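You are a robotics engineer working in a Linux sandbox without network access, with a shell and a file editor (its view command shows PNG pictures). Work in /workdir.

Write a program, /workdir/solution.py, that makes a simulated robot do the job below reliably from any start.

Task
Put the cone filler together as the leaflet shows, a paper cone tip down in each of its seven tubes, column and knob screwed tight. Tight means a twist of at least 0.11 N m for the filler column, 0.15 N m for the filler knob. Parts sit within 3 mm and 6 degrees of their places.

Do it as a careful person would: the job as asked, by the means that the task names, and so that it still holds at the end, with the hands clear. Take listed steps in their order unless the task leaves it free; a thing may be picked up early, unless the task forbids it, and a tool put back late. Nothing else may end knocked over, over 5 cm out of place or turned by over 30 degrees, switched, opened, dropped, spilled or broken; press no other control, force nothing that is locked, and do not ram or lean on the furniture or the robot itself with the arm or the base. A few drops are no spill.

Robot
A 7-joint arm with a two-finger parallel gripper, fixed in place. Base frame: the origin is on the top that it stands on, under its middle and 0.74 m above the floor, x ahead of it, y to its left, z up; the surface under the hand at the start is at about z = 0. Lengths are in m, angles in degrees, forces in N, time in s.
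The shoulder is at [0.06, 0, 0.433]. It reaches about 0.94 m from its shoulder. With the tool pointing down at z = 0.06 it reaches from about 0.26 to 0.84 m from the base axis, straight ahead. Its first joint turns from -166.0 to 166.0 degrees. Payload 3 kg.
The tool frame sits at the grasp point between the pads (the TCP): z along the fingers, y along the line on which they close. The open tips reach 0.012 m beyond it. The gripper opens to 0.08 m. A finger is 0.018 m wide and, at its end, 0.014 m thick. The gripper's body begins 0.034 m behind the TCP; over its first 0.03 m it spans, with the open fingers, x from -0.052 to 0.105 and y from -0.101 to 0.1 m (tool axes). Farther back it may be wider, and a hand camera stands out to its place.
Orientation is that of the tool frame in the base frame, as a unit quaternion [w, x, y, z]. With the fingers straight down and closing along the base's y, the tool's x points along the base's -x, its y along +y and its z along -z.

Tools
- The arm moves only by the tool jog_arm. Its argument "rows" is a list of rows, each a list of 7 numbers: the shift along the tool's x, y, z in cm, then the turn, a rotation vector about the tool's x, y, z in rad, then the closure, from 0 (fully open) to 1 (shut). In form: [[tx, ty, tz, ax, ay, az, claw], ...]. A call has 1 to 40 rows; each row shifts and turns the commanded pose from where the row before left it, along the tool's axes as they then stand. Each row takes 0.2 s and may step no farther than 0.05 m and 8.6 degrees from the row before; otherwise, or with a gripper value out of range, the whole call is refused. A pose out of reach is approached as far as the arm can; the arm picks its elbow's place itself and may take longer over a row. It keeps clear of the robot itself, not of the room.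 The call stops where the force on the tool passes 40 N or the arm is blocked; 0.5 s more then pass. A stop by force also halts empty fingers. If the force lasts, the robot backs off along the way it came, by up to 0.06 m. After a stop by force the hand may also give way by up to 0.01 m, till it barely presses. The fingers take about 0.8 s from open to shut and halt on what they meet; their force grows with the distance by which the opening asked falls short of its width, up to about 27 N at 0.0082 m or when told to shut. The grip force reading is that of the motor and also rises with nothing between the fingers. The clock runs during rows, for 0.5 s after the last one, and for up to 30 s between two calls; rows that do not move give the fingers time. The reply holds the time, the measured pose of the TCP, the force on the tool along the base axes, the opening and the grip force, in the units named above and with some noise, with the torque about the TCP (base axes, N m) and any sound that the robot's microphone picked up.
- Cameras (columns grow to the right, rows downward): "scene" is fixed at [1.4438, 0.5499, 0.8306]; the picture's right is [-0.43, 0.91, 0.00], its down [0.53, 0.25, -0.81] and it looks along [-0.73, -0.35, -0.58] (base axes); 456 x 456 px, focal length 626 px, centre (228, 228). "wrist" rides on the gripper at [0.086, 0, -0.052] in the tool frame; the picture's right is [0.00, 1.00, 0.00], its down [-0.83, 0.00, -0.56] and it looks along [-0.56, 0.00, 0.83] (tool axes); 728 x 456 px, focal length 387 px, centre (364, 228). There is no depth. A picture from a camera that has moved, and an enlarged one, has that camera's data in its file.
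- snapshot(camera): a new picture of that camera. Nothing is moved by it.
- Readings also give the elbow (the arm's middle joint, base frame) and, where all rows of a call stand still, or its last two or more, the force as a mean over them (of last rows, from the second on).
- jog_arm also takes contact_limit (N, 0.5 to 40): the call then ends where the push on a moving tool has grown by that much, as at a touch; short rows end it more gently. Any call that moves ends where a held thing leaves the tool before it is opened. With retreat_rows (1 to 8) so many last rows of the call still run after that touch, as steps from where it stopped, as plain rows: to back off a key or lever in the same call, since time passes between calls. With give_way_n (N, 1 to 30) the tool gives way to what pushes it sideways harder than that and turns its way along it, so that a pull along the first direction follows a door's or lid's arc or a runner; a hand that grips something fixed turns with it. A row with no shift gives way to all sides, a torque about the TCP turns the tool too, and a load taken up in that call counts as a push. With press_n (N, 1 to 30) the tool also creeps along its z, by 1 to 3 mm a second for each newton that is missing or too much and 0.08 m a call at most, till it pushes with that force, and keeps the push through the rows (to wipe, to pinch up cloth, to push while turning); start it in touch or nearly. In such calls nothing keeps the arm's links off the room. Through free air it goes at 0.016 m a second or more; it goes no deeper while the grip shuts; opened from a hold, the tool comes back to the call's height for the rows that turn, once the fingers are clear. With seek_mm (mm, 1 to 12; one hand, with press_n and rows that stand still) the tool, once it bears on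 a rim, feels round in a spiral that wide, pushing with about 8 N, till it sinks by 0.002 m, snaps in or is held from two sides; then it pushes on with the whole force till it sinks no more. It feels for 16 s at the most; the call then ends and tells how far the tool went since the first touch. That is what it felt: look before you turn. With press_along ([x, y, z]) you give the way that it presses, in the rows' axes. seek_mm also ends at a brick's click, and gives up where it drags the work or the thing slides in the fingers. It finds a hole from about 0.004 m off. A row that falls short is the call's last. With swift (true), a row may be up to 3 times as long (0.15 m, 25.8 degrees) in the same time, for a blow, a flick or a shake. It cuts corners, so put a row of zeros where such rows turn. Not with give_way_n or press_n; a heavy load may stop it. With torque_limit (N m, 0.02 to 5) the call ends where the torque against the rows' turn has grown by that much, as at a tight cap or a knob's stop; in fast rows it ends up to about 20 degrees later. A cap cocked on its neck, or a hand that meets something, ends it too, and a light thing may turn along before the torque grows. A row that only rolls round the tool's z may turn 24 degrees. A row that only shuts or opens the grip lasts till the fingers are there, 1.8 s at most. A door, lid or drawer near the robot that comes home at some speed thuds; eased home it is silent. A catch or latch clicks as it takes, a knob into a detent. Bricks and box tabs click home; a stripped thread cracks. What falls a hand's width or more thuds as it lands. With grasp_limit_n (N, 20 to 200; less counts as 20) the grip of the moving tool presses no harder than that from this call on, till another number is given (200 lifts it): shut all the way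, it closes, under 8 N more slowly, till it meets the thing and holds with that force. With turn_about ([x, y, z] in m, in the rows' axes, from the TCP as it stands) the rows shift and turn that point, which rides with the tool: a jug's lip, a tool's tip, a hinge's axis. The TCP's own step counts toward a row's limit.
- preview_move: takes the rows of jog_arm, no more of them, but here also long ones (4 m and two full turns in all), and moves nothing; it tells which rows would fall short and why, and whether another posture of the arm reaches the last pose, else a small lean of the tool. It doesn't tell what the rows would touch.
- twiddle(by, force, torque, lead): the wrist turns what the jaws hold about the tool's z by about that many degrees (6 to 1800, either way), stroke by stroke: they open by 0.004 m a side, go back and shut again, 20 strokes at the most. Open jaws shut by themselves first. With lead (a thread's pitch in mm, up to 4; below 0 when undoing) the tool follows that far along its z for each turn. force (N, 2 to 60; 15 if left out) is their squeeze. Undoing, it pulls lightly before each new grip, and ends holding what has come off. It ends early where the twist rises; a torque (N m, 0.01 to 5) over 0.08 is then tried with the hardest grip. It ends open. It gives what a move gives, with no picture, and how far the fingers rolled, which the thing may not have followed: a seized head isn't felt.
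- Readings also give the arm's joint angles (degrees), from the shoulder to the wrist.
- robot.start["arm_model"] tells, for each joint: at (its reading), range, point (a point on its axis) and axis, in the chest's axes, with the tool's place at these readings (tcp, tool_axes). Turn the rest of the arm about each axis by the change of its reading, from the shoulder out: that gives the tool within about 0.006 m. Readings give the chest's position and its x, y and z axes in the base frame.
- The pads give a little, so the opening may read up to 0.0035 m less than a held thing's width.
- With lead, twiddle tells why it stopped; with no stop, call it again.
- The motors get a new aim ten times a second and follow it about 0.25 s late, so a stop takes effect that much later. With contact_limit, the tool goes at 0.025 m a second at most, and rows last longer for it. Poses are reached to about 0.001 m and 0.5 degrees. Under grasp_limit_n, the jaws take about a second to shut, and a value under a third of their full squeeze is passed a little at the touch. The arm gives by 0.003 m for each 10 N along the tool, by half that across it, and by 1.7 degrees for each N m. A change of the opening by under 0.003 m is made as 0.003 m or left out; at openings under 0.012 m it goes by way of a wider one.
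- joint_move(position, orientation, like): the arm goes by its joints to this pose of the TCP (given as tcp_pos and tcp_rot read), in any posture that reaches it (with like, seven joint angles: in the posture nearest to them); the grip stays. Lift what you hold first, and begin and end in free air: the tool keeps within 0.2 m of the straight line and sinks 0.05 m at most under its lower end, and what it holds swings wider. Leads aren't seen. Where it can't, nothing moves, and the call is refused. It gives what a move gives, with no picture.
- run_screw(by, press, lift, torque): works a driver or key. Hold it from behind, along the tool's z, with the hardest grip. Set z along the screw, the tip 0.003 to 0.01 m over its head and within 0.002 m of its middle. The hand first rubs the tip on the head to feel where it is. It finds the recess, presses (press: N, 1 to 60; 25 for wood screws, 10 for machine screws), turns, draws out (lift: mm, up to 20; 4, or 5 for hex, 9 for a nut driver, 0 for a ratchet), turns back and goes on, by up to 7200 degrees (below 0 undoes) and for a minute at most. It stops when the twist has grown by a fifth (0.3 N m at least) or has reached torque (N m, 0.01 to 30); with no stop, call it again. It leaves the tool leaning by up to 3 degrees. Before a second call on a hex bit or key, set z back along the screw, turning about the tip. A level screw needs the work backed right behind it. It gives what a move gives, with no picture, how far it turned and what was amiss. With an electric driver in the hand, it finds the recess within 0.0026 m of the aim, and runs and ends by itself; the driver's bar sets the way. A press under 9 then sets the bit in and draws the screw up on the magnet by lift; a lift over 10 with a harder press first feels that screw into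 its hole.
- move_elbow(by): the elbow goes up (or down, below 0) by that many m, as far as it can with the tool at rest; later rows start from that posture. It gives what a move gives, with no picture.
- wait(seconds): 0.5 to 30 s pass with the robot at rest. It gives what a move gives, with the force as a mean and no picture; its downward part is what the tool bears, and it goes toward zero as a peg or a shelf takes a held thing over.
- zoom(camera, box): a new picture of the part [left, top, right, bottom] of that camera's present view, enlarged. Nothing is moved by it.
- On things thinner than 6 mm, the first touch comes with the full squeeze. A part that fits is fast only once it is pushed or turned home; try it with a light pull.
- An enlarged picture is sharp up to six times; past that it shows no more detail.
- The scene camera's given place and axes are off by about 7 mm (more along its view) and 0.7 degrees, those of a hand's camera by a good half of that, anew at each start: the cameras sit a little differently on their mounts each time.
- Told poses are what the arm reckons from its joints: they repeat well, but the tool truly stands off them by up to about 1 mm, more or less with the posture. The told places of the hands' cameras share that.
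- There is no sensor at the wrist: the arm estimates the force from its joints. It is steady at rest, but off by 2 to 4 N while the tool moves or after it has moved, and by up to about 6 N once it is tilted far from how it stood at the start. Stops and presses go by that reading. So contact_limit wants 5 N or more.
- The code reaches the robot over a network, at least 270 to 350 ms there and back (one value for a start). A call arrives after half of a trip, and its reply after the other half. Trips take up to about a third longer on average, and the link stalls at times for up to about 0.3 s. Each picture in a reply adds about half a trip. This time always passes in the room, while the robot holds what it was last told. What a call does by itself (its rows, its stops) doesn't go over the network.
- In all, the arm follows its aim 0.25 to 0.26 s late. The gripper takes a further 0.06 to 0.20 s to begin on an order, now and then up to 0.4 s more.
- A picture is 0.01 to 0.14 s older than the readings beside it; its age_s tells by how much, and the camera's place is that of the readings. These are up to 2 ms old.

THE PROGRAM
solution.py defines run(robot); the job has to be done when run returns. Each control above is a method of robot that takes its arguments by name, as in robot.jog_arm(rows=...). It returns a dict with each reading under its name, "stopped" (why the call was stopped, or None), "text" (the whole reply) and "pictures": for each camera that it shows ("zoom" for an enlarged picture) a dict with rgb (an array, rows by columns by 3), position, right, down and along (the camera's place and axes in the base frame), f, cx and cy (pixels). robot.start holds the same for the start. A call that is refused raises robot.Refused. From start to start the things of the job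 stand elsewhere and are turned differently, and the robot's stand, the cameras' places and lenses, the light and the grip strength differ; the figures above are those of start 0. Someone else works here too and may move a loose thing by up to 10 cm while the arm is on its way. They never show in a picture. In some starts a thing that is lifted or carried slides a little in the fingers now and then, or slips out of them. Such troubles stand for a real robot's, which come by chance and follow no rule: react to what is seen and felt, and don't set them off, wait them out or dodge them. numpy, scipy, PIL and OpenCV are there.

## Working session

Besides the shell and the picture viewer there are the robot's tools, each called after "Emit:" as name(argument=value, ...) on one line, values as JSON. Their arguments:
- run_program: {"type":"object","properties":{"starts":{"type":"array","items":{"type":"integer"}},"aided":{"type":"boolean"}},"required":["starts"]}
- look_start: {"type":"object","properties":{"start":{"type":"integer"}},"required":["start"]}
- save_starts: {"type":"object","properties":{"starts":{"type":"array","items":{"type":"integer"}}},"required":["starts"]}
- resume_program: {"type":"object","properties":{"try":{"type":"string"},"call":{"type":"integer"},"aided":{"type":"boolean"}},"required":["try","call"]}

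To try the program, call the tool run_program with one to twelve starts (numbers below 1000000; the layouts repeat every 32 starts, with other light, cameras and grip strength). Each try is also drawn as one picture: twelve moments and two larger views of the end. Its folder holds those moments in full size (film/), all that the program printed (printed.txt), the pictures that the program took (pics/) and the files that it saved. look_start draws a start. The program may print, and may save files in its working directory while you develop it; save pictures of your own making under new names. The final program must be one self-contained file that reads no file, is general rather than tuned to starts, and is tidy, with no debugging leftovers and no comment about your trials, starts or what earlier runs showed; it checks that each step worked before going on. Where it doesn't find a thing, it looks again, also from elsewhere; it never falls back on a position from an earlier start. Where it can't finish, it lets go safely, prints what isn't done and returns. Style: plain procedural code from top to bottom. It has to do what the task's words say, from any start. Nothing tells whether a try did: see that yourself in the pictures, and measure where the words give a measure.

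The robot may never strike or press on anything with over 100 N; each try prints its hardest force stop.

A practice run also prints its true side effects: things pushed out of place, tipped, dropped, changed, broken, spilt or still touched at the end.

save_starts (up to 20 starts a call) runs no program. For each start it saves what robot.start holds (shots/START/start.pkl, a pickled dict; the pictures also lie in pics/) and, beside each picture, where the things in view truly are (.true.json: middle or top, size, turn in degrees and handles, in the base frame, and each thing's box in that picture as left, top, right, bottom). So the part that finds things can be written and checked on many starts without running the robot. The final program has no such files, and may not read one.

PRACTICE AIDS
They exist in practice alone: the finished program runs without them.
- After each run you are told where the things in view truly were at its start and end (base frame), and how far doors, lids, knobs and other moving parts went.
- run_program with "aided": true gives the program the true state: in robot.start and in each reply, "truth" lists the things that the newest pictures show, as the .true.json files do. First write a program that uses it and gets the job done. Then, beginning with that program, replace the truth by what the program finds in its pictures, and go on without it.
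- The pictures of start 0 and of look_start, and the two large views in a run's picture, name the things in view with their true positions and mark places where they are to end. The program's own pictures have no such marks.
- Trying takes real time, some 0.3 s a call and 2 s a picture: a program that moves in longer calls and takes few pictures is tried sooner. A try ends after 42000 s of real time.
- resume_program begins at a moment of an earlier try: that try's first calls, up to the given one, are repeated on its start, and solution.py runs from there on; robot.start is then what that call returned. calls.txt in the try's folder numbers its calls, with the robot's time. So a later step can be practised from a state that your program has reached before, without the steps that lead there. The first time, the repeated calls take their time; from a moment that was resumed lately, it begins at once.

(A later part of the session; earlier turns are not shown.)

Emit:
run_program(starts=[22,23,24,25,26,27,28,29,30,31])

```text
start 22: the program ran to its end; ended at 1186 s after 515 calls; force stops 0; side effects: none; picture: runs/073_start22/film.png
truly, at the start (base frame, m): filler base middle [0.373, 0.221, 0.017], turned -48.0 degrees; guide disc middle [0.251, 0.055, 0.011], turned -52.0 degrees; cone tube middle [0.348, -0.077, 0.059], turned 37.0 degrees; paper cone middle [0.653, 0.233, 0.061], turned 43.0 degrees; cone tube middle [0.382, -0.052, 0.059], turned 37.0 degrees; paper cone middle [0.684, 0.262, 0.061], turned 43.0 degrees; cone tube middle [0.415, -0.027, 0.059], turned 37.0 degrees; paper cone middle [0.715, 0.29, 0.061], turned 43.0 degrees; cone tube middle [0.448, -0.001, 0.059], turned 37.0 degrees; paper cone middle [0.745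, 0.319, 0.061], turned 43.0 degrees; cone tube middle [0.335, -0.025, 0.059], turned 37.0 degrees; paper cone middle [0.635, 0.284, 0.061], turned 43.0 degrees; cone tube middle [0.368, 0.001, 0.059], turned 37.0 degrees; paper cone middle [0.665, 0.313, 0.061], turned 43.0 degrees; cone tube middle [0.402, 0.026, 0.059], turned 37.0 degrees; paper cone middle [0.696, 0.341, 0.061], turned 43.0 degrees
truly, at the end (base frame, m): filler base middle [0.373, 0.22, 0.017], turned -48.0 degrees; guide disc middle [0.373, 0.22, 0.073], turned -49.0 degrees; cone tube middle [0.394, 0.183, 0.063], turned 55.0 degrees; paper cone middle [0.403, 0.247, 0.069], turned 11.0 degrees; paper cone middle [0.339, 0.247, 0.069], turned -12.0 degrees; cone tube middle [0.371, 0.263, 0.063], turned 168.0 degrees; paper cone middle [0.356, 0.18, 0.069], turned 64.0 degrees; cone tube middle [0.405, 0.249, 0.063], turned 59.0 degrees; paper cone middle [0.415, 0.212, 0.069], turned 40.0 degrees; cone tube middle [0.416, 0.213, 0.063], turned 109.0 degrees; paper cone middle [0.373, 0.262, 0.069], turned 144.0 degrees; cone tube middle [0.357, 0.18, 0.063], turned -41.0 degrees; paper cone middle [0.331, 0.208, 0.069], turned 66.0 degrees; paper cone middle [0.393, 0.182, 0.069], turned 41.0 degrees; filling dish middle [0.373, 0.22, 0.129], turned 55.0 degrees; filler knob middle [0.373, 0.22, 0.155], turned -78.0 degrees
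Setback: the dish slipped out of the fingers
The cone filler is put together.

start 23: the program ran to its end; ended at 1278 s after 548 calls; force stops 0; side effects: none; picture: runs/073_start23/film.png
truly, at the start (base frame, m): filler base middle [0.429, 0.225, 0.017], turned 45.0 degrees; guide disc middle [0.203, 0.145, 0.011], turned 45.0 degrees; cone tube middle [0.223, -0.064, 0.059], turned 26.0 degrees; paper cone middle [0.609, 0.257, 0.061], turned 48.0 degrees; cone tube middle [0.261, -0.045, 0.059], turned 26.0 degrees; paper cone middle [0.637, 0.289, 0.061], turned 48.0 degrees; cone tube middle [0.299, -0.027, 0.059], turned 26.0 degrees; paper cone middle [0.665, 0.32, 0.061], turned 48.0 degrees; cone tube middle [0.337, -0.009, 0.059], turned 26.0 degrees; paper cone middle [0.693, 0.351, 0.061], turned 48.0 degrees; cone tube middle [0.221, -0.009, 0.059], turned 26.0 degrees; paper cone middle [0.586, 0.306, 0.061], turned 48.0 degrees; cone tube middle [0.259, 0.009, 0.059], turned 26.0 degrees; paper cone middle [0.614, 0.338, 0.061], turned 48.0 degrees; cone tube middle [0.296, 0.027, 0.059], turned 26.0 degrees; paper cone middle [0.642, 0.369, 0.061], turned 48.0 degrees
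truly, at the end (base frame, m): filler base middle [0.429, 0.225, 0.017], turned 45.0 degrees; guide disc middle [0.429, 0.225, 0.073], turned 44.0 degrees; cone tube middle [0.443, 0.184, 0.063], turned 13.0 degrees; paper cone middle [0.465, 0.247, 0.069], turned 6.0 degrees; cone tube middle [0.386, 0.221, 0.063], turned 161.0 degrees; paper cone middle [0.399, 0.258, 0.069], turned -10.0 degrees; cone tube middle [0.434, 0.268, 0.063], turned 161.0 degrees; paper cone middle [0.403, 0.19, 0.069], turned 49.0 degrees; cone tube middle [0.465, 0.248, 0.063], turned 58.0 degrees; paper cone middle [0.469, 0.21, 0.069], turned 53.0 degrees; cone tube middle [0.469, 0.211, 0.063], turned 80.0 degrees; paper cone middle [0.435, 0.268, 0.069], turned 130.0 degrees; cone tube middle [0.406, 0.189, 0.063], turned -38.0 degrees; paper cone middle [0.385, 0.222, 0.069], turned 63.0 degrees; paper cone middle [0.44, 0.184, 0.069], turned -161.0 degrees; filling dish middle [0.429, 0.225, 0.129], turned -10.0 degrees
Setback: the tube does not seem to sit right
Setback: the cone does not seem to sit right
The cone filler is put together.

start 24: the program ran to its end; ended at 1088 s after 496 calls; force stops 0; side effects: none; picture: runs/073_start24/film.png
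truly, at the start (base frame, m): filler base middle [0.482, -0.073, 0.017], turned 178.0 degrees; guide disc middle [0.801, -0.095, 0.011], turned -60.0 degrees; cone tube middle [0.78, 0.093, 0.059], turned 169.0 degrees; paper cone middle [0.351, 0.065, 0.061], turned 154.0 degrees; cone tube middle [0.738, 0.1, 0.059], turned 169.0 degrees; paper cone middle [0.313, 0.083, 0.061], turned 154.0 degrees; cone tube middle [0.697, 0.108, 0.059], turned 169.0 degrees; paper cone middle [0.276, 0.101, 0.061], turned 154.0 degrees; cone tube middle [0.656, 0.116, 0.059], turned 169.0 degrees; paper cone middle [0.238, 0.12, 0.061], turned 154.0 degrees; cone tube middle [0.75, 0.047, 0.059], turned 169.0 degrees; paper cone middle [0.31, 0.029, 0.061], turned 154.0 degrees; cone tube middle [0.709, 0.055, 0.059], turned 169.0 degrees; paper cone middle [0.273, 0.047, 0.061], turned 154.0 degrees; cone tube middle [0.667, 0.063, 0.059], turned 169.0 degrees; paper cone middle [0.235, 0.066, 0.061], turned 154.0 degrees
truly, at the end (base frame, m): filler base middle [0.482, -0.073, 0.017], turned 178.0 degrees; guide disc middle [0.482, -0.073, 0.073], turned -79.0 degrees; cone tube middle [0.514, -0.101, 0.063], turned 16.0 degrees; paper cone middle [0.524, -0.066, 0.069], turned 145.0 degrees; cone tube middle [0.448, -0.099, 0.063], turned -88.0 degrees; paper cone middle [0.504, -0.036, 0.069], turned 127.0 degrees; cone tube middle [0.465, -0.034, 0.063], turned -4.0 degrees; paper cone middle [0.441, -0.061, 0.069], turned -119.0 degrees; cone tube middle [0.524, -0.065, 0.063], turned -151.0 degrees; paper cone middle [0.479, -0.116, 0.069], turned 87.0 degrees; cone tube middle [0.481, -0.116, 0.063], turned -152.0 degrees; paper cone middle [0.466, -0.034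, 0.069], turned -162.0 degrees; cone tube middle [0.441, -0.062, 0.063], turned -20.0 degrees; paper cone middle [0.447, -0.097, 0.069], turned 82.0 degrees; cone tube middle [0.502, -0.036, 0.063], turned -124.0 degrees; paper cone middle [0.514, -0.102, 0.069], turned 131.0 degrees
The cone filler is put together.

start 25: the program ran to its end; ended at 1178 s after 527 calls; force stops 0; side effects: none; picture: runs/073_start25/film.png
truly, at the start (base frame, m): filler base middle [0.052, -0.515, 0.017], turned 66.0 degrees; guide disc middle [-0.038, -0.705, 0.011], turned 86.0 degrees; cone tube middle [0.201, -0.832, 0.059], turned 89.0 degrees; paper cone middle [0.183, -0.333, 0.061], turned 88.0 degrees; cone tube middle [0.202, -0.79, 0.059], turned 89.0 degrees; paper cone middle [0.184, -0.291, 0.061], turned 88.0 degrees; cone tube middle [0.203, -0.748, 0.059], turned 89.0 degrees; paper cone middle [0.186, -0.249, 0.061], turned 88.0 degrees; cone tube middle [0.204, -0.706, 0.059], turned 89.0 degrees; cone tube middle [0.152, -0.81, 0.059], turned 89.0 degrees; paper cone middle [0.133, -0.31, 0.061], turned 88.0 degrees; cone tube middle [0.153, -0.768, 0.059], turned 89.0 degrees; paper cone middle [0.135, -0.268, 0.061], turned 88.0 degrees; cone tube middle [0.153, -0.726, 0.059], turned 89.0 degrees; paper cone middle [0.137, -0.226, 0.061], turned 88.0 degrees; filling dish middle [0.007, -0.247, 0.013], turned -74.0 degrees
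truly, at the end (base frame, m): filler base middle [0.052, -0.515, 0.017], turned 66.0 degrees; guide disc middle [0.052, -0.515, 0.073], turned 116.0 degrees; cone tube middle [0.08, -0.548, 0.063], turned -136.0 degrees; paper cone middle [0.096, -0.514, 0.069], turned 104.0 degrees; cone tube middle [0.014, -0.534, 0.063], turned -95.0 degrees; paper cone middle [0.042, -0.472, 0.069], turned 87.0 degrees; cone tube middle [0.042, -0.473, 0.063], turned -177.0 degrees; paper cone middle [0.013, -0.496, 0.069], turned -7.0 degrees; cone tube middle [0.095, -0.514, 0.063], turned -159.0 degrees; paper cone middle [0.044, -0.556, 0.069], turned 41.0 degrees; cone tube middle [0.044, -0.556, 0.063], turned -135.0 degrees; paper cone middle [0.079, -0.479, 0.069], turned 116.0 degrees; cone tube middle [0.013, -0.497, 0.063], turned 172.0 degrees; paper cone middle [0.015, -0.534, 0.069], turned 59.0 degrees; paper cone middle [0.079, -0.548, 0.069], turned 56.0 degrees; filling dish middle [0.052, -0.515, 0.129], turned -93.0 degrees
Setback: the disc slipped out of the fingers
The cone filler is put together.

start 26: the program ran to its end; ended at 620 s after 283 calls; force stops 0; side effects: none; picture: runs/073_start26/film.png
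truly, at the start (base frame, m): filler base middle [0.289, -0.315, 0.017], turned 88.0 degrees; guide disc middle [0.192, -0.129, 0.011], turned 40.0 degrees; cone tube middle [-0.022, -0.219, 0.059], turned -57.0 degrees; paper cone middle [0.361, -0.617, 0.061], turned -15.0 degrees; cone tube middle [0.001, -0.255, 0.059], turned -57.0 degrees; paper cone middle [0.401, -0.627, 0.061], turned -15.0 degrees; cone tube middle [0.024, -0.29, 0.059], turned -57.0 degrees; paper cone middle [0.442, -0.638, 0.061], turned -15.0 degrees; cone tube middle [0.046, -0.326, 0.059], turned -57.0 degrees; paper cone middle [0.482, -0.648, 0.061], turned -15.0 degrees; cone tube middle [0.032, -0.21, 0.059], turned -57.0 degrees; paper cone middle [0.394, -0.574, 0.061], turned -15.0 degrees; cone tube middle [0.055, -0.245, 0.059], turned -57.0 degrees; paper cone middle [0.434, -0.584, 0.061], turned -15.0 degrees; cone tube middle [0.077, -0.281, 0.059], turned -57.0 degrees; paper cone middle [0.475, -0.595, 0.061], turned -15.0 degrees
truly, at the end (base frame, m): filler base middle [0.289, -0.315, 0.017], turned 88.0 degrees; guide disc middle [0.285, -0.308, 0.15], turned 5.0 degrees; cone tube middle [-0.022, -0.219, 0.059], turned -57.0 degrees; paper cone middle [0.361, -0.617, 0.061], turned -15.0 degrees; cone tube middle [0.001, -0.255, 0.059], turned -57.0 degrees; paper cone middle [0.401, -0.627, 0.061], turned -15.0 degrees; cone tube middle [0.024, -0.29, 0.059], turned -57.0 degrees; paper cone middle [0.442, -0.638, 0.061], turned -15.0 degrees; cone tube middle [0.046, -0.326, 0.059], turned -57.0 degrees; paper cone middle [0.482, -0.648, 0.061], turned -15.0 degrees; cone tube middle [0.032, -0.21, 0.059], turned -57.0 degrees; paper cone middle [0.394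, -0.574, 0.061], turned -15.0 degrees; cone tube middle [0.055, -0.245, 0.059], turned -57.0 degrees; paper cone middle [0.434, -0.584, 0.061], turned -15.0 degrees; cone tube middle [0.077, -0.281, 0.059], turned -57.0 degrees; paper cone middle [0.475, -0.595, 0.061], turned -15.0 degrees
Setback: the disc does not seem to sit right
Setback: no disc was found
Setback: no disc was found
Setback: no disc was found
Setback: no disc was found
Setback: no disc was found
Not done: disc, tube 1, tube 2, tube 3, tube 4, tube 5, tube 6, tube 7, cone 1, cone 2, cone 3, cone 4, cone 5, cone 6, cone 7, dish, knob

start 27: the program ran to its end; ended at 1073 s after 507 calls; force stops 0; side effects: none; picture: runs/073_start27/film.png
truly, at the start (base frame, m): filler base middle [0.31, 0.418, 0.017], turned -42.0 degrees; guide disc middle [0.498, 0.517, 0.011], turned -139.0 degrees; cone tube middle [0.444, 0.733, 0.059], turned -126.0 degrees; paper cone middle [0.067, 0.353, 0.061], turned -156.0 degrees; cone tube middle [0.419, 0.699, 0.059], turned -126.0 degrees; paper cone middle [0.029, 0.336, 0.061], turned -156.0 degrees; cone tube middle [0.394, 0.666, 0.059], turned -126.0 degrees; paper cone middle [-0.01, 0.32, 0.061], turned -156.0 degrees; cone tube middle [0.37, 0.632, 0.059], turned -126.0 degrees; paper cone middle [-0.048, 0.303, 0.061], turned -156.0 degrees; cone tube middle [0.472, 0.687, 0.059], turned -126.0 degrees; paper cone middle [0.068, 0.299, 0.061], turned -156.0 degrees; cone tube middle [0.447, 0.653, 0.059], turned -126.0 degrees; paper cone middle [0.029, 0.282, 0.061], turned -156.0 degrees; cone tube middle [0.422, 0.619, 0.059], turned -126.0 degrees; paper cone middle [-0.009, 0.265, 0.061], turned -156.0 degrees
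truly, at the end (base frame, m): filler base middle [0.31, 0.417, 0.017], turned -42.0 degrees; guide disc middle [0.311, 0.417, 0.073], turned 161.0 degrees; cone tube middle [0.353, 0.413, 0.063], turned 51.0 degrees; paper cone middle [0.34, 0.448, 0.069], turned -151.0 degrees; cone tube middle [0.297, 0.377, 0.063], turned -55.0 degrees; paper cone middle [0.305, 0.459, 0.069], turned -99.0 degrees; cone tube middle [0.274, 0.439, 0.063], turned -151.0 degrees; paper cone middle [0.274, 0.439, 0.069], turned -140.0 degrees; cone tube middle [0.34, 0.448, 0.063], turned -111.0 degrees; paper cone middle [0.27, 0.401, 0.069], turned 153.0 degrees; cone tube middle [0.334, 0.382, 0.063], turned -85.0 degrees; paper cone middle [0.298, 0.376, 0.069], turned -101.0 degrees; paper cone middle [0.334, 0.382, 0.069], turned 142.0 degrees; cone tube middle [0.305, 0.46, 0.063], turned -74.0 degrees; paper cone middle [0.353, 0.413, 0.069], turned 141.0 degrees; filling dish middle [0.31, 0.417, 0.129], turned -100.0 degrees
The cone filler is put together.

start 28: the program ran to its end; ended at 1167 s after 527 calls; force stops 0; side effects: none; picture: runs/073_start28/film.png
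truly, at the start (base frame, m): filler base middle [0.325, 0.415, 0.017], turned -153.0 degrees; guide disc middle [0.567, 0.585, 0.011], turned 54.0 degrees; cone tube middle [0.456, 0.715, 0.059], turned -145.0 degrees; paper cone middle [0.065, 0.373, 0.061], turned -128.0 degrees; cone tube middle [0.422, 0.691, 0.059], turned -145.0 degrees; paper cone middle [0.039, 0.34, 0.061], turned -128.0 degrees; cone tube middle [0.387, 0.667, 0.059], turned -145.0 degrees; paper cone middle [0.013, 0.307, 0.061], turned -128.0 degrees; cone tube middle [0.353, 0.643, 0.059], turned -145.0 degrees; paper cone middle [-0.013, 0.274, 0.061], turned -128.0 degrees; cone tube middle [0.468, 0.662, 0.059], turned -145.0 degrees; paper cone middle [0.091, 0.326, 0.061], turned -128.0 degrees; cone tube middle [0.433, 0.638, 0.059], turned -145.0 degrees; paper cone middle [0.065, 0.293, 0.061], turned -128.0 degrees; cone tube middle [0.399, 0.614, 0.059], turned -145.0 degrees; paper cone middle [0.039, 0.26, 0.061], turned -128.0 degrees
truly, at the end (base frame, m): filler base middle [0.325, 0.415, 0.017], turned -153.0 degrees; guide disc middle [0.325, 0.415, 0.073], turned 48.0 degrees; cone tube middle [0.366, 0.404, 0.063], turned 39.0 degrees; paper cone middle [0.359, 0.441, 0.069], turned -150.0 degrees; cone tube middle [0.341, 0.376, 0.063], turned -36.0 degrees; paper cone middle [0.327, 0.459, 0.069], turned -109.0 degrees; paper cone middle [0.283, 0.407, 0.069], turned -163.0 degrees; cone tube middle [0.327, 0.458, 0.063], turned -65.0 degrees; paper cone middle [0.341, 0.375, 0.069], turned 106.0 degrees; cone tube middle [0.304, 0.378, 0.063], turned -165.0 degrees; paper cone middle [0.292, 0.444, 0.069], turned -124.0 degrees; cone tube middle [0.292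, 0.444, 0.063], turned 45.0 degrees; paper cone middle [0.304, 0.379, 0.069], turned -98.0 degrees; cone tube middle [0.359, 0.441, 0.063], turned -90.0 degrees; paper cone middle [0.365, 0.404, 0.069], turned -176.0 degrees; filling dish middle [0.324, 0.415, 0.129], turned -62.0 degrees
Setback: the disc is not where it was
The cone filler is put together.

start 29: the program ran to its end; ended at 1160 s after 522 calls; force stops 0; side effects: none; picture: runs/073_start29/film.png
truly, at the start (base frame, m): filler base middle [0.406, 0.285, 0.017], turned 46.0 degrees; guide disc middle [0.657, 0.532, 0.011], turned 155.0 degrees; cone tube middle [0.477, 0.632, 0.059], turned -140.0 degrees; paper cone middle [0.179, 0.376, 0.061], turned -146.0 degrees; cone tube middle [0.444, 0.605, 0.059], turned -140.0 degrees; paper cone middle [0.144, 0.352, 0.061], turned -146.0 degrees; cone tube middle [0.412, 0.579, 0.059], turned -140.0 degrees; paper cone middle [0.109, 0.329, 0.061], turned -146.0 degrees; cone tube middle [0.38, 0.552, 0.059], turned -140.0 degrees; paper cone middle [0.074, 0.306, 0.061], turned -146.0 degrees; cone tube middle [0.493, 0.58, 0.059], turned -140.0 degrees; paper cone middle [0.189, 0.322, 0.061], turned -146.0 degrees; cone tube middle [0.46, 0.553, 0.059], turned -140.0 degrees; paper cone middle [0.155, 0.299, 0.061], turned -146.0 degrees; cone tube middle [0.428, 0.527, 0.059], turned -140.0 degrees; paper cone middle [0.12, 0.276, 0.061], turned -146.0 degrees
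truly, at the end (base frame, m): filler base middle [0.406, 0.285, 0.017], turned 46.0 degrees; guide disc middle [0.406, 0.285, 0.073], turned -8.0 degrees; cone tube middle [0.447, 0.27, 0.063], turned 138.0 degrees; paper cone middle [0.443, 0.308, 0.069], turned -169.0 degrees; cone tube middle [0.383, 0.249, 0.063], turned -75.0 degrees; paper cone middle [0.412, 0.328, 0.069], turned -117.0 degrees; cone tube middle [0.377, 0.316, 0.063], turned 19.0 degrees; paper cone middle [0.363, 0.281, 0.069], turned 175.0 degrees; cone tube middle [0.443, 0.308, 0.063], turned -115.0 degrees; paper cone middle [0.421, 0.245, 0.069], turned 106.0 degrees; cone tube middle [0.42, 0.245, 0.063], turned -112.0 degrees; paper cone middle [0.376, 0.316, 0.069], turned -111.0 degrees; paper cone middle [0.383, 0.25, 0.069], turned -137.0 degrees; cone tube middle [0.412, 0.328, 0.063], turned -91.0 degrees; paper cone middle [0.446, 0.27, 0.069], turned 173.0 degrees; filling dish middle [0.406, 0.285, 0.129], turned -167.0 degrees
Setback: the dish is not where it was
The cone filler is put together.

start 30: the program ran to its end; ended at 1140 s after 485 calls; force stops 0; side effects: none; picture: runs/073_start30/film.png
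truly, at the start (base frame, m): filler base middle [0.483, -0.077, 0.017], turned -111.0 degrees; guide disc middle [0.684, -0.143, 0.011], turned -33.0 degrees; cone tube middle [0.816, 0.065, 0.059], turned 175.0 degrees; paper cone middle [0.364, 0.136, 0.061], turned -174.0 degrees; cone tube middle [0.774, 0.069, 0.059], turned 175.0 degrees; paper cone middle [0.322, 0.131, 0.061], turned -174.0 degrees; cone tube middle [0.732, 0.072, 0.059], turned 175.0 degrees; paper cone middle [0.281, 0.127, 0.061], turned -174.0 degrees; cone tube middle [0.691, 0.076, 0.059], turned 175.0 degrees; paper cone middle [0.239, 0.123, 0.061], turned -174.0 degrees; cone tube middle [0.791, 0.017, 0.059], turned 175.0 degrees; paper cone middle [0.349, 0.084, 0.061], turned -174.0 degrees; cone tube middle [0.749, 0.021, 0.059], turned 175.0 degrees; paper cone middle [0.307, 0.08, 0.061], turned -174.0 degrees; cone tube middle [0.707, 0.024, 0.059], turned 175.0 degrees; paper cone middle [0.265, 0.075, 0.061], turned -174.0 degrees
truly, at the end (base frame, m): filler base middle [0.483, -0.077, 0.017], turned -111.0 degrees; guide disc middle [0.483, -0.076, 0.073], turned -9.0 degrees; cone tube middle [0.523, -0.092, 0.063], turned 39.0 degrees; paper cone middle [0.52, -0.054, 0.069], turned 156.0 degrees; cone tube middle [0.459, -0.112, 0.063], turned 117.0 degrees; paper cone middle [0.455, -0.044, 0.069], turned 152.0 degrees; cone tube middle [0.454, -0.045, 0.063], turned 18.0 degrees; paper cone middle [0.459, -0.112, 0.069], turned 105.0 degrees; cone tube middle [0.52, -0.055, 0.063], turned -139.0 degrees; paper cone middle [0.522, -0.092, 0.069], turned 128.0 degrees; cone tube middle [0.496, -0.117, 0.063], turned -130.0 degrees; paper cone middle [0.49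, -0.034, 0.069], turned -135.0 degrees; cone tube middle [0.44, -0.08, 0.063], turned 28.0 degrees; paper cone middle [0.44, -0.079, 0.069], turned 57.0 degrees; cone tube middle [0.489, -0.034, 0.063], turned -84.0 degrees; paper cone middle [0.496, -0.118, 0.069], turned 163.0 degrees
The cone filler is put together.

start 31: the program ran to its end; ended at 1439 s after 488 calls; force stops 0; side effects: none; picture: runs/073_start31/film.png
truly, at the start (base frame, m): filler base middle [0.507, 0.087, 0.017], turned -170.0 degrees; guide disc middle [0.733, 0.014, 0.011], turned -76.0 degrees; cone tube middle [0.762, 0.22, 0.059], turned -161.0 degrees; paper cone middle [0.309, 0.201, 0.061], turned 177.0 degrees; cone tube middle [0.722, 0.207, 0.059], turned -161.0 degrees; paper cone middle [0.267, 0.204, 0.061], turned 177.0 degrees; cone tube middle [0.683, 0.193, 0.059], turned -161.0 degrees; paper cone middle [0.225, 0.206, 0.061], turned 177.0 degrees; cone tube middle [0.643, 0.179, 0.059], turned -161.0 degrees; paper cone middle [0.183, 0.208, 0.061], turned 177.0 degrees; cone tube middle [0.758, 0.166, 0.059], turned -161.0 degrees; paper cone middle [0.285, 0.152, 0.061], turned 177.0 degrees; cone tube middle [0.719, 0.153, 0.059], turned -161.0 degrees; paper cone middle [0.243, 0.155, 0.061], turned 177.0 degrees; cone tube middle [0.679, 0.139, 0.059], turned -161.0 degrees; paper cone middle [0.201, 0.157, 0.061], turned 177.0 degrees
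truly, at the end (base frame, m): filler base middle [0.507, 0.086, 0.017], turned -170.0 degrees; guide disc middle [0.733, 0.014, 0.011], turned -76.0 degrees; cone tube middle [0.762, 0.22, 0.059], turned -161.0 degrees; paper cone middle [0.309, 0.201, 0.061], turned 177.0 degrees; cone tube middle [0.722, 0.207, 0.059], turned -161.0 degrees; paper cone middle [0.267, 0.204, 0.061], turned 177.0 degrees; cone tube middle [0.683, 0.193, 0.059], turned -161.0 degrees; paper cone middle [0.225, 0.206, 0.061], turned 177.0 degrees; cone tube middle [0.643, 0.179, 0.059], turned -161.0 degrees; paper cone middle [0.183, 0.208, 0.061], turned 177.0 degrees; cone tube middle [0.758, 0.166, 0.059], turned -161.0 degrees; paper cone middle [0.285, 0.152, 0.061], turned 177.0 degrees; cone tube middle [0.719, 0.153, 0.059], turned -161.0 degrees; paper cone middle [0.243, 0.155, 0.061], turned 177.0 degrees; cone tube middle [0.679, 0.139, 0.059], turned -161.0 degrees; paper cone middle [0.201, 0.157, 0.061], turned 177.0 degrees
Setback: no column was found
Setback: no column was found
Setback: no disc was found
Setback: no disc was found
Setback: no disc was found
Setback: no disc was found
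Setback: no disc was found
Setback: no disc was found
Not done: disc, tube 1, tube 2, tube 3, tube 4, tube 5, tube 6, tube 7, cone 1, cone 2, cone 3, cone 4, cone 5, cone 6, cone 7, dish, knob
```

```bash
cd /workdir; ls runs/073_start31/pics | head -30; ls runs/073_start26/pics | sed -n 1,70p | tr '\n' ' '; sed -n 60,100p runs/073_start26/calls.txt | cut -c1-200
```

```text
000_scene.json
000_scene.png
000_wrist.json
000_wrist.png
002_scene.json
002_scene.png
004_wrist.json
004_wrist.png
007_wrist.json
007_wrist.png
012_wrist.json
012_wrist.png
014_wrist.json
014_wrist.png
018_zoom.json
018_zoom.png
020_zoom.json
020_zoom.png
023_zoom.json
023_zoom.png
026_zoom.json
026_zoom.png
028_zoom.json
028_zoom.png
031_zoom.json
031_zoom.png
033_zoom.json
033_zoom.png
036_zoom.json
036_zoom.png
000_scene.json 000_scene.png 000_wrist.json 000_wrist.png 002_scene.json 002_scene.png 004_wrist.json 004_wrist.png 007_wrist.json 007_wrist.png 021_wrist.json 021_wrist.png 031_wrist.json 031_wrist.png 035_zoom.json 035_zoom.png 037_zoom.json 037_zoom.png 040_zoom.json 040_zoom.png 043_zoom.json 043_zoom.png 047_zoom.json 047_zoom.png 050_zoom.json 050_zoom.png 052_zoom.json 052_zoom.png 055_zoom.json 055_zoom.png 058_zoom.json 058_zoom.png 061_zoom.json 061_zoom.png 064_zoom.json 064_zoom.png 066_zoom.json 066_zoom.png 070_zoom.json 070_zoom.png 072_zoom.json 072_zoom.png 081_wrist.json 081_wrist.png 084_wrist.json 084_wrist.png 114_zoom.json 114_zoom.png 115_wrist.json 115_wrist.png 122_zoom.json 122_zoom.png 124_zoom.json 124_zoom.png 133_wrist.json 133_wrist.png 135_wrist.json 135_wrist.png 137_wrist.json 137_wrist.png 140_wrist.json 140_wrist.png 142_wrist.json 142_wrist.png 149_zoom.json 149_zoom.png 152_scene.json 152_scene.png 154_wrist.json 154_wrist.png 60 119.0 s jog_arm
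61 121.2 s jog_arm
62 122.2 s jog_arm
63 123.8 s jog_arm
64 124.8 s jog_arm
65 125.8 s jog_arm
66 126.9 s jog_arm
67 131.7 s jog_arm
68 133.4 s jog_arm
69 135.4 s jog_arm
70 137.4 s jog_arm
71 138.4 s jog_arm
72 193.5 s twiddle
73 196.9 s jog_arm
74 200.3 s jog_arm
75 201.4 s jog_arm
76 240.3 s twiddle
77 242.0 s jog_arm
78 243.6 s jog_arm
79 244.6 s jog_arm
80 246.0 s jog_arm
81 247.2 s jog_arm
82 248.9 s jog_arm
83 250.5 s jog_arm
84 250.8 s zoom
85 251.4 s snapshot
86 254.8 s jog_arm
87 256.6 s joint_move
88 259.2 s joint_move
89 260.8 s joint_move
90 262.0 s joint_move
91 262.3 s zoom
92 263.8 s jog_arm
93 264.1 s zoom
94 266.6 s jog_arm
95 268.0 s jog_arm
96 269.6 s jog_arm
97 271.5 s joint_move
98 272.8 s joint_move
99 274.7 s joint_move
100 276.7 s joint_move
```

View /workdir/runs/073_start31/film.png

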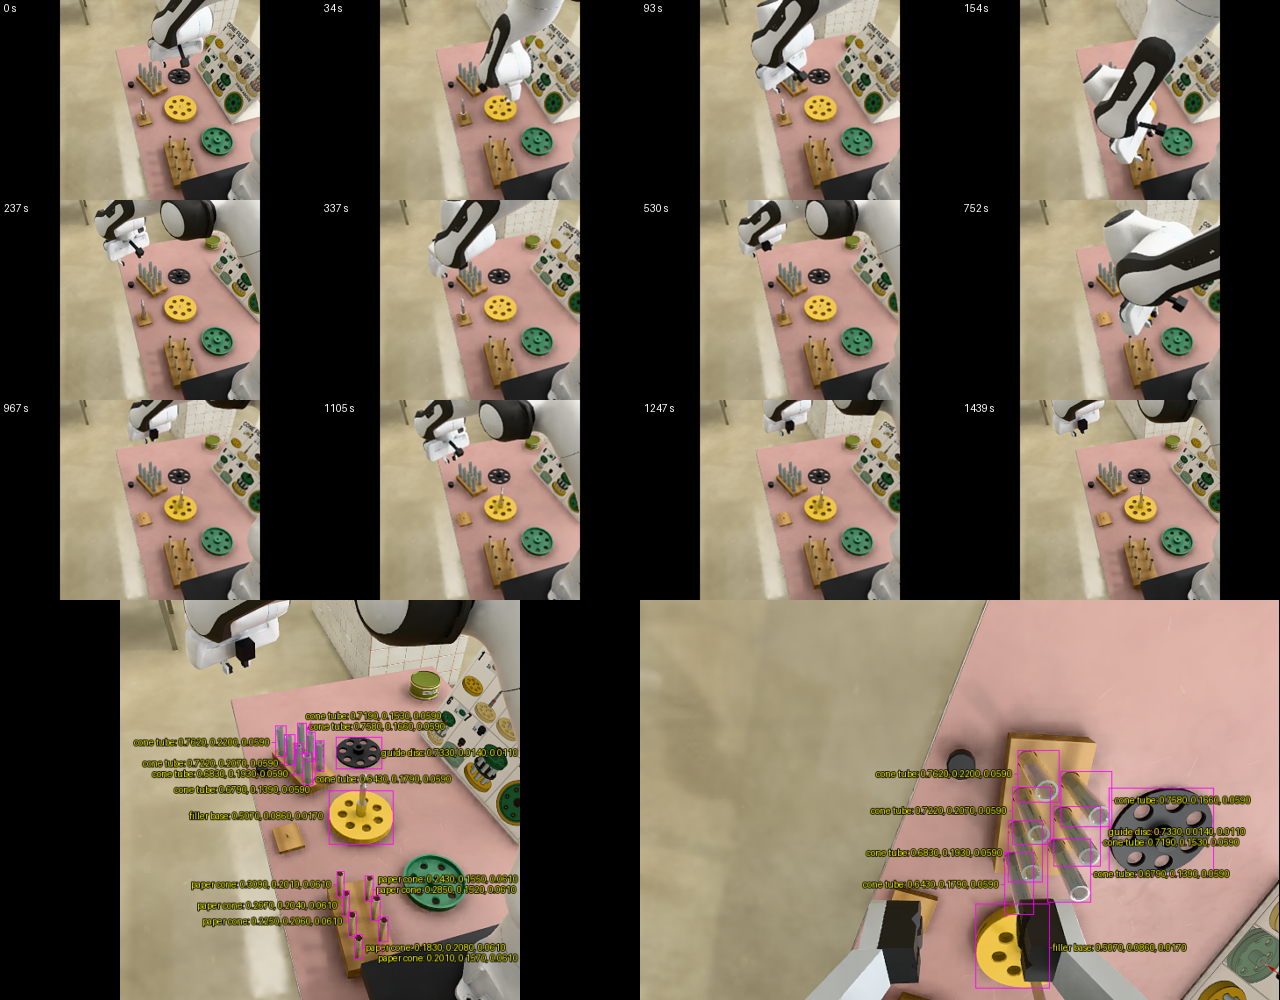

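```bash
cd /workdir; wc -l src/*.py; cat src/10_head.py src/20_shapes.py src/30_vision.py
```

```text
   46 src/10_head.py
   71 src/20_shapes.py
  156 src/30_vision.py
  120 src/40_arm.py
  106 src/45_room.py
  169 src/50_motion.py
  190 src/60_survey.py
  283 src/70_work.py
  175 src/75_pick.py
  210 src/80_place.py
  140 src/85_stray.py
   97 src/90_run.py
 1763 total
"""Puts the cone filler together: column, guide disc, tubes, cones, dish, knob."""
import contextlib
import itertools

import cv2
import numpy as np
from scipy import ndimage
from scipy.optimize import least_squares, minimize
from scipy.spatial.transform import Rotation

UP = np.array([0.0, 0.0, 1.0])
LEVEL = np.eye(3)


class Trouble(Exception):
    """A step did not work out."""


def unit(v):
    return v / np.maximum(np.linalg.norm(v, axis=-1, keepdims=True), 1e-12)


def turn(vector):
    return Rotation.from_rotvec(vector).as_matrix()


def spin(degrees):
    return turn(UP * np.radians(degrees))


def flat(v):
    return np.asarray(v) * [1, 1, 0]


def gap(a, b):
    """Distance as seen from above."""
    return np.linalg.norm(flat(np.asarray(a) - b), axis=-1)


def bearing(v):
    return np.degrees(np.arctan2(v[1], v[0]))


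def wrap(degrees, period=360.0):
    return (degrees + period / 2) % period - period / 2


# ---------------------------------------------------------------- the parts' shapes
# Every part is round. Its origin is the middle of its foot and its z is its axis. An outline is
# a table of edge points: place and tangent in a frame whose x faces the camera, and the offset
# of the hole that the point belongs to.

RING, PITCH = 0.043, 360 / 7
HOLES = np.array([spin(PITCH * k) @ [RING, 0, 0] for k in range(7)])
BASE_TOP = 0.022


def circle(z, radius, count, arc=(0, 360), offset=(0, 0, 0)):
    a = np.radians(arc[0] + (np.arange(count) + 0.5) / count * (arc[1] - arc[0]))
    c, s, o = np.cos(a), np.sin(a), np.zeros(count)
    return np.c_[radius * c, radius * s, o + z, -s, c, o, np.tile(offset, (count, 1))]


def holes(z, radius, count, arc=(0, 360)):
    return np.vstack([circle(z, radius, count, arc, hole) for hole in HOLES])


def flanks(low, high, low_radius, high_radius, count):
    z, r, o = np.linspace(low, high, count), np.linspace(low_radius, high_radius, count), np.zeros(count)
    slope = (high_radius - low_radius) / (high - low)
    return np.vstack([np.c_[o, side * r, z, o, o + side * slope, o + 1, o, o, o] for side in (-1, 1)])


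OUTLINE = {
    'base': np.vstack([circle(0.0208, 0.075, 40), holes(BASE_TOP, 0.0116, 12), holes(0.0202, 0.0101, 12)]),
    'disc': np.vstack([circle(0.004, 0.062, 24, (90, 270)), circle(0.0, 0.062, 16, (-80, 80)),
                       holes(0.0027, 0.0103, 6, (-75, 75)), holes(0.0, 0.0103, 6, (105, 255)),
                       circle(0.022, 0.0074, 12)]),
    'dish': np.vstack([circle(0.02, 0.0645, 24), circle(0.02, 0.06, 24), circle(0.026, 0.0043, 16),
                       circle(0.026, 0.015, 16), holes(0.010, 0.0091, 8), holes(0.008, 0.0071, 8)]),
    'knob': np.vstack([circle(0.023, 0.0157, 30, (70, 290)), circle(0.025, 0.0137, 20),
                       circle(0.0, 0.011, 6, (-40, 40))]),
    'column': np.vstack([circle(0.13, 0.003, 12), circle(0.1288, 0.004, 8, (90, 270)),
                         flanks(0.099, 0.126, 0.004, 0.004, 8), flanks(0.045, 0.089, 0.007, 0.007, 12),
                         circle(0.093, 0.007, 8, (-70, 70)), circle(0.0942, 0.0058, 8, (-70, 70)),
                         circle(0.04, 0.0114, 10, (-100, 100)), circle(0.04, 0.007, 6, (-70, 70))]),
    'tube': np.vstack([circle(0.105, 0.0097, 28), circle(0.105, 0.0076, 12), circle(0.104, 0.0066, 12),
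                       flanks(0.06, 0.1, 0.0097, 0.0097, 6)]),
    'cone': np.vstack([circle(0.109, 0.0055, 28), flanks(0.06, 0.103, 0.0046, 0.0059, 8)]),
}
# In the hand, slim parts show their whole length, with the floor of a tube and the filter of a cone.
HELD_OUTLINE = {
    **OUTLINE,
    'column': np.vstack([OUTLINE['column'], flanks(0.004, 0.036, 0.0119, 0.0119, 5),
                         circle(0.0, 0.0118, 10, (-70, 70)), circle(0.0115, 0.0118, 8, (-60, 60))]),
    'tube': np.vstack([circle(0.105, 0.0096, 28), circle(0.105, 0.0075, 20), flanks(0.012, 0.07, 0.0093, 0.0093, 7),
                       circle(0.001, 0.0094, 16, (-70, 70)), circle(0.0097, 0.0093, 8, (-45, 45))]),
    'cone': np.vstack([circle(0.109, 0.0056, 32), flanks(0.003, 0.08, 0.0029, 0.0053, 12),
                       circle(0.0, 0.0029, 12, (-70, 70)), circle(0.026, 0.0037, 12, (-70, 70))]),
}
# A leaning hand also sees the near side of the knob that it holds.
KNOB_ASLANT = np.vstack([OUTLINE['knob'], circle(0.0115, 0.0157, 12, (25, 65)), circle(0.0115, 0.0157, 12, (-65, -25)),
                         circle(0.023, 0.0157, 8, (-50, 50)), circle(0.0, 0.011, 6, (-40, 40))])
# Heights and radii along those parts that can lie on their side.
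PROFILE = {'column': ([0, 0.04, 0.041, 0.093, 0.094, 0.13], [0.012, 0.012, 0.007, 0.007, 0.004, 0.004]),
           'tube': ([0, 0.105], [0.0094, 0.0094]), 'cone': ([0, 0.109], [0.0029, 0.0056]),
           'knob': ([0, 0.011, 0.012, 0.025], [0.011, 0.011, 0.0157, 0.0157])}
# Points on the lying column, and points just beside it and beyond its ends.
COLUMN_STEPS = ((0.002, 0.038, 0.012, 10), (0.044, 0.091, 0.007, 10), (0.096, 0.128, 0.004, 8))
ON_COLUMN = np.vstack([flanks(low, high, r / 2, r / 2, count) for low, high, r, count in COLUMN_STEPS])
BY_COLUMN = np.vstack([flanks(low, high, r + 0.002, r + 0.002, count)
                       for low, high, r, count in (*COLUMN_STEPS, (-0.005, 0.134, 0, 2))])
# How steeply their axes can then rise from the foot.
REST_SLOPES = {'column': (-5,), 'tube': (0,), 'cone': (1.4,), 'knob': (21, 0)}
KNOB_ON_ITS_HEAD = np.vstack([circle(0.002, 0.0157, 16, (-75, 75)), circle(0.013, 0.0157, 10, (70, 130)),
                              circle(0.013, 0.0157, 10, (230, 290)), circle(0.025, 0.011, 24), circle(0.025, 0.005, 12)])


# ---------------------------------------------------------------- pictures

def make_view(picture, eye, axes, blind=()):
    """A picture with its camera and a field that holds the direction of its edges.

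    blind lists clouds of points: what lies behind them in the picture is left out.
    """
    smooth = cv2.GaussianBlur(np.sqrt(picture['rgb'].astype(np.float32) + 4), (0, 0), 0.9)
    gx, gy = cv2.Sobel(smooth, cv2.CV_32F, 1, 0) / 8, cv2.Sobel(smooth, cv2.CV_32F, 0, 1) / 8
    xx, yy, xy = (gx * gx).sum(2), (gy * gy).sum(2), (gx * gy).sum(2)
    grain = float(np.sqrt(np.percentile(xx + yy, 40)))
    field = np.dstack([xx - yy, 2 * xy]) / (xx + yy + (0.08 + 2.5 * grain) ** 2)[..., None]
    view = {'rgb': picture['rgb'], 'smooth': smooth, 'field': field.astype(np.float32), 'grain': grain,
            'eye': eye, 'axes': axes, 'f': picture['f'], 'cx': picture['cx'], 'cy': picture['cy'],
            'blind': blind, 'clear': np.pad(np.ones(np.array(xx.shape) - 4, np.float32), 2)}
    for cloud in blind:
        cv2.fillConvexPoly(view['clear'], cv2.convexHull(np.clip(project(view, cloud), -9000, 9000).astype(np.int32)), 0)
    return view


def told_axes(picture):
    return Rotation.from_matrix(np.array([picture['right'], picture['down'], picture['along']]).T).as_matrix()


def project(view, points):
    local = (points - view['eye']) @ view['axes']
    return local[..., :2] / np.maximum(local[..., 2:], 1e-3) * view['f'] + [view['cx'] - 0.5, view['cy'] - 0.5]


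def sample(image, pixels):
    pixels = np.clip(pixels, -10, 10000).astype(np.float32)
    return cv2.remap(image, pixels[..., 0], pixels[..., 1], cv2.INTER_LINEAR, borderMode=cv2.BORDER_REPLICATE)


def inside(view, pixels):
    return sample(view['clear'], pixels).reshape(pixels.shape[:-1]) > 0.99


def trace(view, outline, places, frame):
    """Pixels and edge normals of an outline, for the part standing at each of these places."""
    axis = frame[:, 2]
    front = view['eye'] - places
    front = front - np.outer(front @ axis, axis)
    facing = np.stack([unit(front), np.cross(axis, unit(front)), np.broadcast_to(axis, front.shape)], 1)
    sine = np.minimum(abs(outline[:, 1] * outline[:, 5]) / (np.linalg.norm(front, axis=1)[:, None] + 1e-9), 0.6)
    widened = outline[:, :3] * np.stack([1 + 0 * sine, (1 - sine ** 2) ** -0.5, 1 + 0 * sine], -1)
    points = places[:, None] + widened @ facing + outline[:, 6:] @ frame.T
    pixels = project(view, points)
    tangents = unit(project(view, points + outline[:, 3:6] @ facing * 1e-4) - pixels)
    return pixels, tangents[..., ::-1] * [1, -1]


def match(views, outline, places, frame=LEVEL):
    """How well the pictures' edges agree with the outline at each place: about 0 (not) to 1."""
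    places = np.atleast_2d(places)
    total, weight = np.zeros(len(places)), np.zeros(len(places))
    for view in views:
        for first in range(0, len(places), 4000):
            batch = slice(first, first + 4000)
            pixels, n = trace(view, outline, places[batch], frame)
            field, seen = sample(view['field'], pixels), inside(view, pixels)
            agree = field[..., 0] * (n[..., 0] ** 2 - n[..., 1] ** 2) + field[..., 1] * 2 * n[..., 0] * n[..., 1]
            total[batch] += (agree * seen).mean(1)
            weight[batch] += seen.mean(1)
    return total / np.maximum(weight, 0.6 * len(views))


def grid(middle, reach, step):
    ticks = np.arange(-round(reach / step), round(reach / step) + 1) * step
    x, y = np.meshgrid(ticks, ticks, indexing='ij')
    return np.stack([x, y, 0 * x], -1) + middle


def search(views, outline, places, frame=LEVEL):
    """The best of these places, with the best turn of a ring of holes: score, place, frame."""
    places, in_hole = places.reshape(-1, 3), outline[:, 6:].any(1)
    best = (-1.0, places[0], frame)
    if in_hole.any():
        places = places[np.argsort(-match(views, outline[~in_hole], places, frame))[:60]]
    for angle in np.arange(0, PITCH, PITCH / 17) if in_hole.any() else [0]:
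        scores = match(views, outline, places, frame @ spin(angle))
        if scores.max() > best[0]:
            best = (scores.max(), places[scores.argmax()], frame @ spin(angle))
    return best


def nearest_edges(view, pixels, normals, reach):
    """For each pixel, the strongest edge nearby along its normal, and whether there is one."""
    steps = np.arange(-reach - 1, reach + 1.01, 0.5)
    profile = sample(view['smooth'], pixels[:, None] + normals[:, None] * steps[:, None])
    slope, steps = np.linalg.norm(profile[:, 2:] - profile[:, :-2], axis=2), steps[1:-1]
    slope = ndimage.gaussian_filter1d(slope, 1.0, axis=1, mode='nearest')
    middle = slope[:, 1:-1]
    peak = (middle >= slope[:, :-2]) & (middle > slope[:, 2:]) & (middle > 0.05 + 1.5 * view['grain'])
    merit = np.where(peak, np.sqrt(middle) * np.exp(-(steps[1:-1] / reach) ** 2), 0)
    rows, k = np.arange(len(pixels)), merit.argmax(1) + 1
    a, b, c = slope[rows, k - 1], slope[rows, k], slope[rows, k + 1]
    shift = steps[k] + np.clip(0.25 * (a - c) / np.minimum(a - 2 * b + c, -1e-6), -0.25, 0.25)
    return pixels + normals * shift[:, None], (merit.max(1) > 0) & inside(view, pixels)


def fit_edges(scene, guess, spread, reaches=(4, 2.5, 1.5, 1.5)):
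    """Adjusts numbers until the outlines that scene(numbers) lists lie on the pictures' edges.

    scene gives (view, outline, place, frame) entries; spread is how far off each guess may be.
    Returns the numbers and the share of the outlines' points that found their edge.
    """
    guess, spread = np.array(guess, float), np.array(spread, float)

    def traces(scaled):
        return [(view, *(part[0] for part in trace(view, outline, place[None], frame)))
                for view, outline, place, frame in scene(guess + scaled * spread)]

    def misses(scaled):
        return np.concatenate([((pixels - edge) * normals).sum(1)[found] for (_, pixels, _), (normals, edge, found)
                               in zip(traces(scaled), targets)])

    def tempered(scaled):
        miss = misses(scaled) * 3 / reach
        return np.r_[np.sign(miss) * np.sqrt(np.log1p(miss ** 2)) * reach / 3, scaled * 0.5]

    scaled = np.zeros(len(guess))
    for reach in reaches:
        targets = [(normals, *nearest_edges(view, pixels, normals, reach)) for view, pixels, normals in traces(scaled)]
        scaled = least_squares(tempered, scaled, max_nfev=12).x
    shown = sum(inside(view, pixels).sum() for view, pixels, _ in traces(scaled))
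    return guess + scaled * spread, (abs(misses(scaled)) < 1.0).sum() / max(shown, 1)


def refine(views, outline, place, frame=LEVEL, height_spread=3e-4):
    """A part's place and its turn about the upright, from a near guess: share of edges found, place, frame."""
    numbers, share = fit_edges(lambda v: [(view, outline, v[:3], spin(v[3]) @ frame) for view in views],
                               [*place, 0], [0.003, 0.003, height_spread, 3])
    return share, numbers[:3], spin(numbers[3]) @ frame


def shrink(view, place, grain):
    """The view reduced so that a pixel spans about this length at the place."""
    scale = np.linalg.norm(place - view['eye']) / view['f'] / grain
    if scale > 0.85:
        return view
    rgb = cv2.resize(view['rgb'], None, fx=scale, fy=scale, interpolation=cv2.INTER_AREA)
    lens = {name: view[name] * scale for name in ('f', 'cx', 'cy')}
    return make_view({'rgb': rgb, **lens}, view['eye'], view['axes'], view['blind'])


def locate(views, outline, guess, reach, height_spread=3e-4):
    """Finds an upright part within reach of a guess: score, place, frame."""
    grain = 0.001 if abs(outline[:, :2]).max() > 0.03 else 0.0005
    coarse = [shrink(view, guess + UP * outline[:, 2].max(), grain) for view in views]
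    _, place, frame = search(coarse, outline, grid(guess, reach, 1.5 * grain))
    _, place, frame = refine(coarse, outline, place, frame, height_spread)
    _, place, frame = refine(views, outline, place, frame, height_spread)
    return match(coarse, outline, place, frame)[0], place, frame
```

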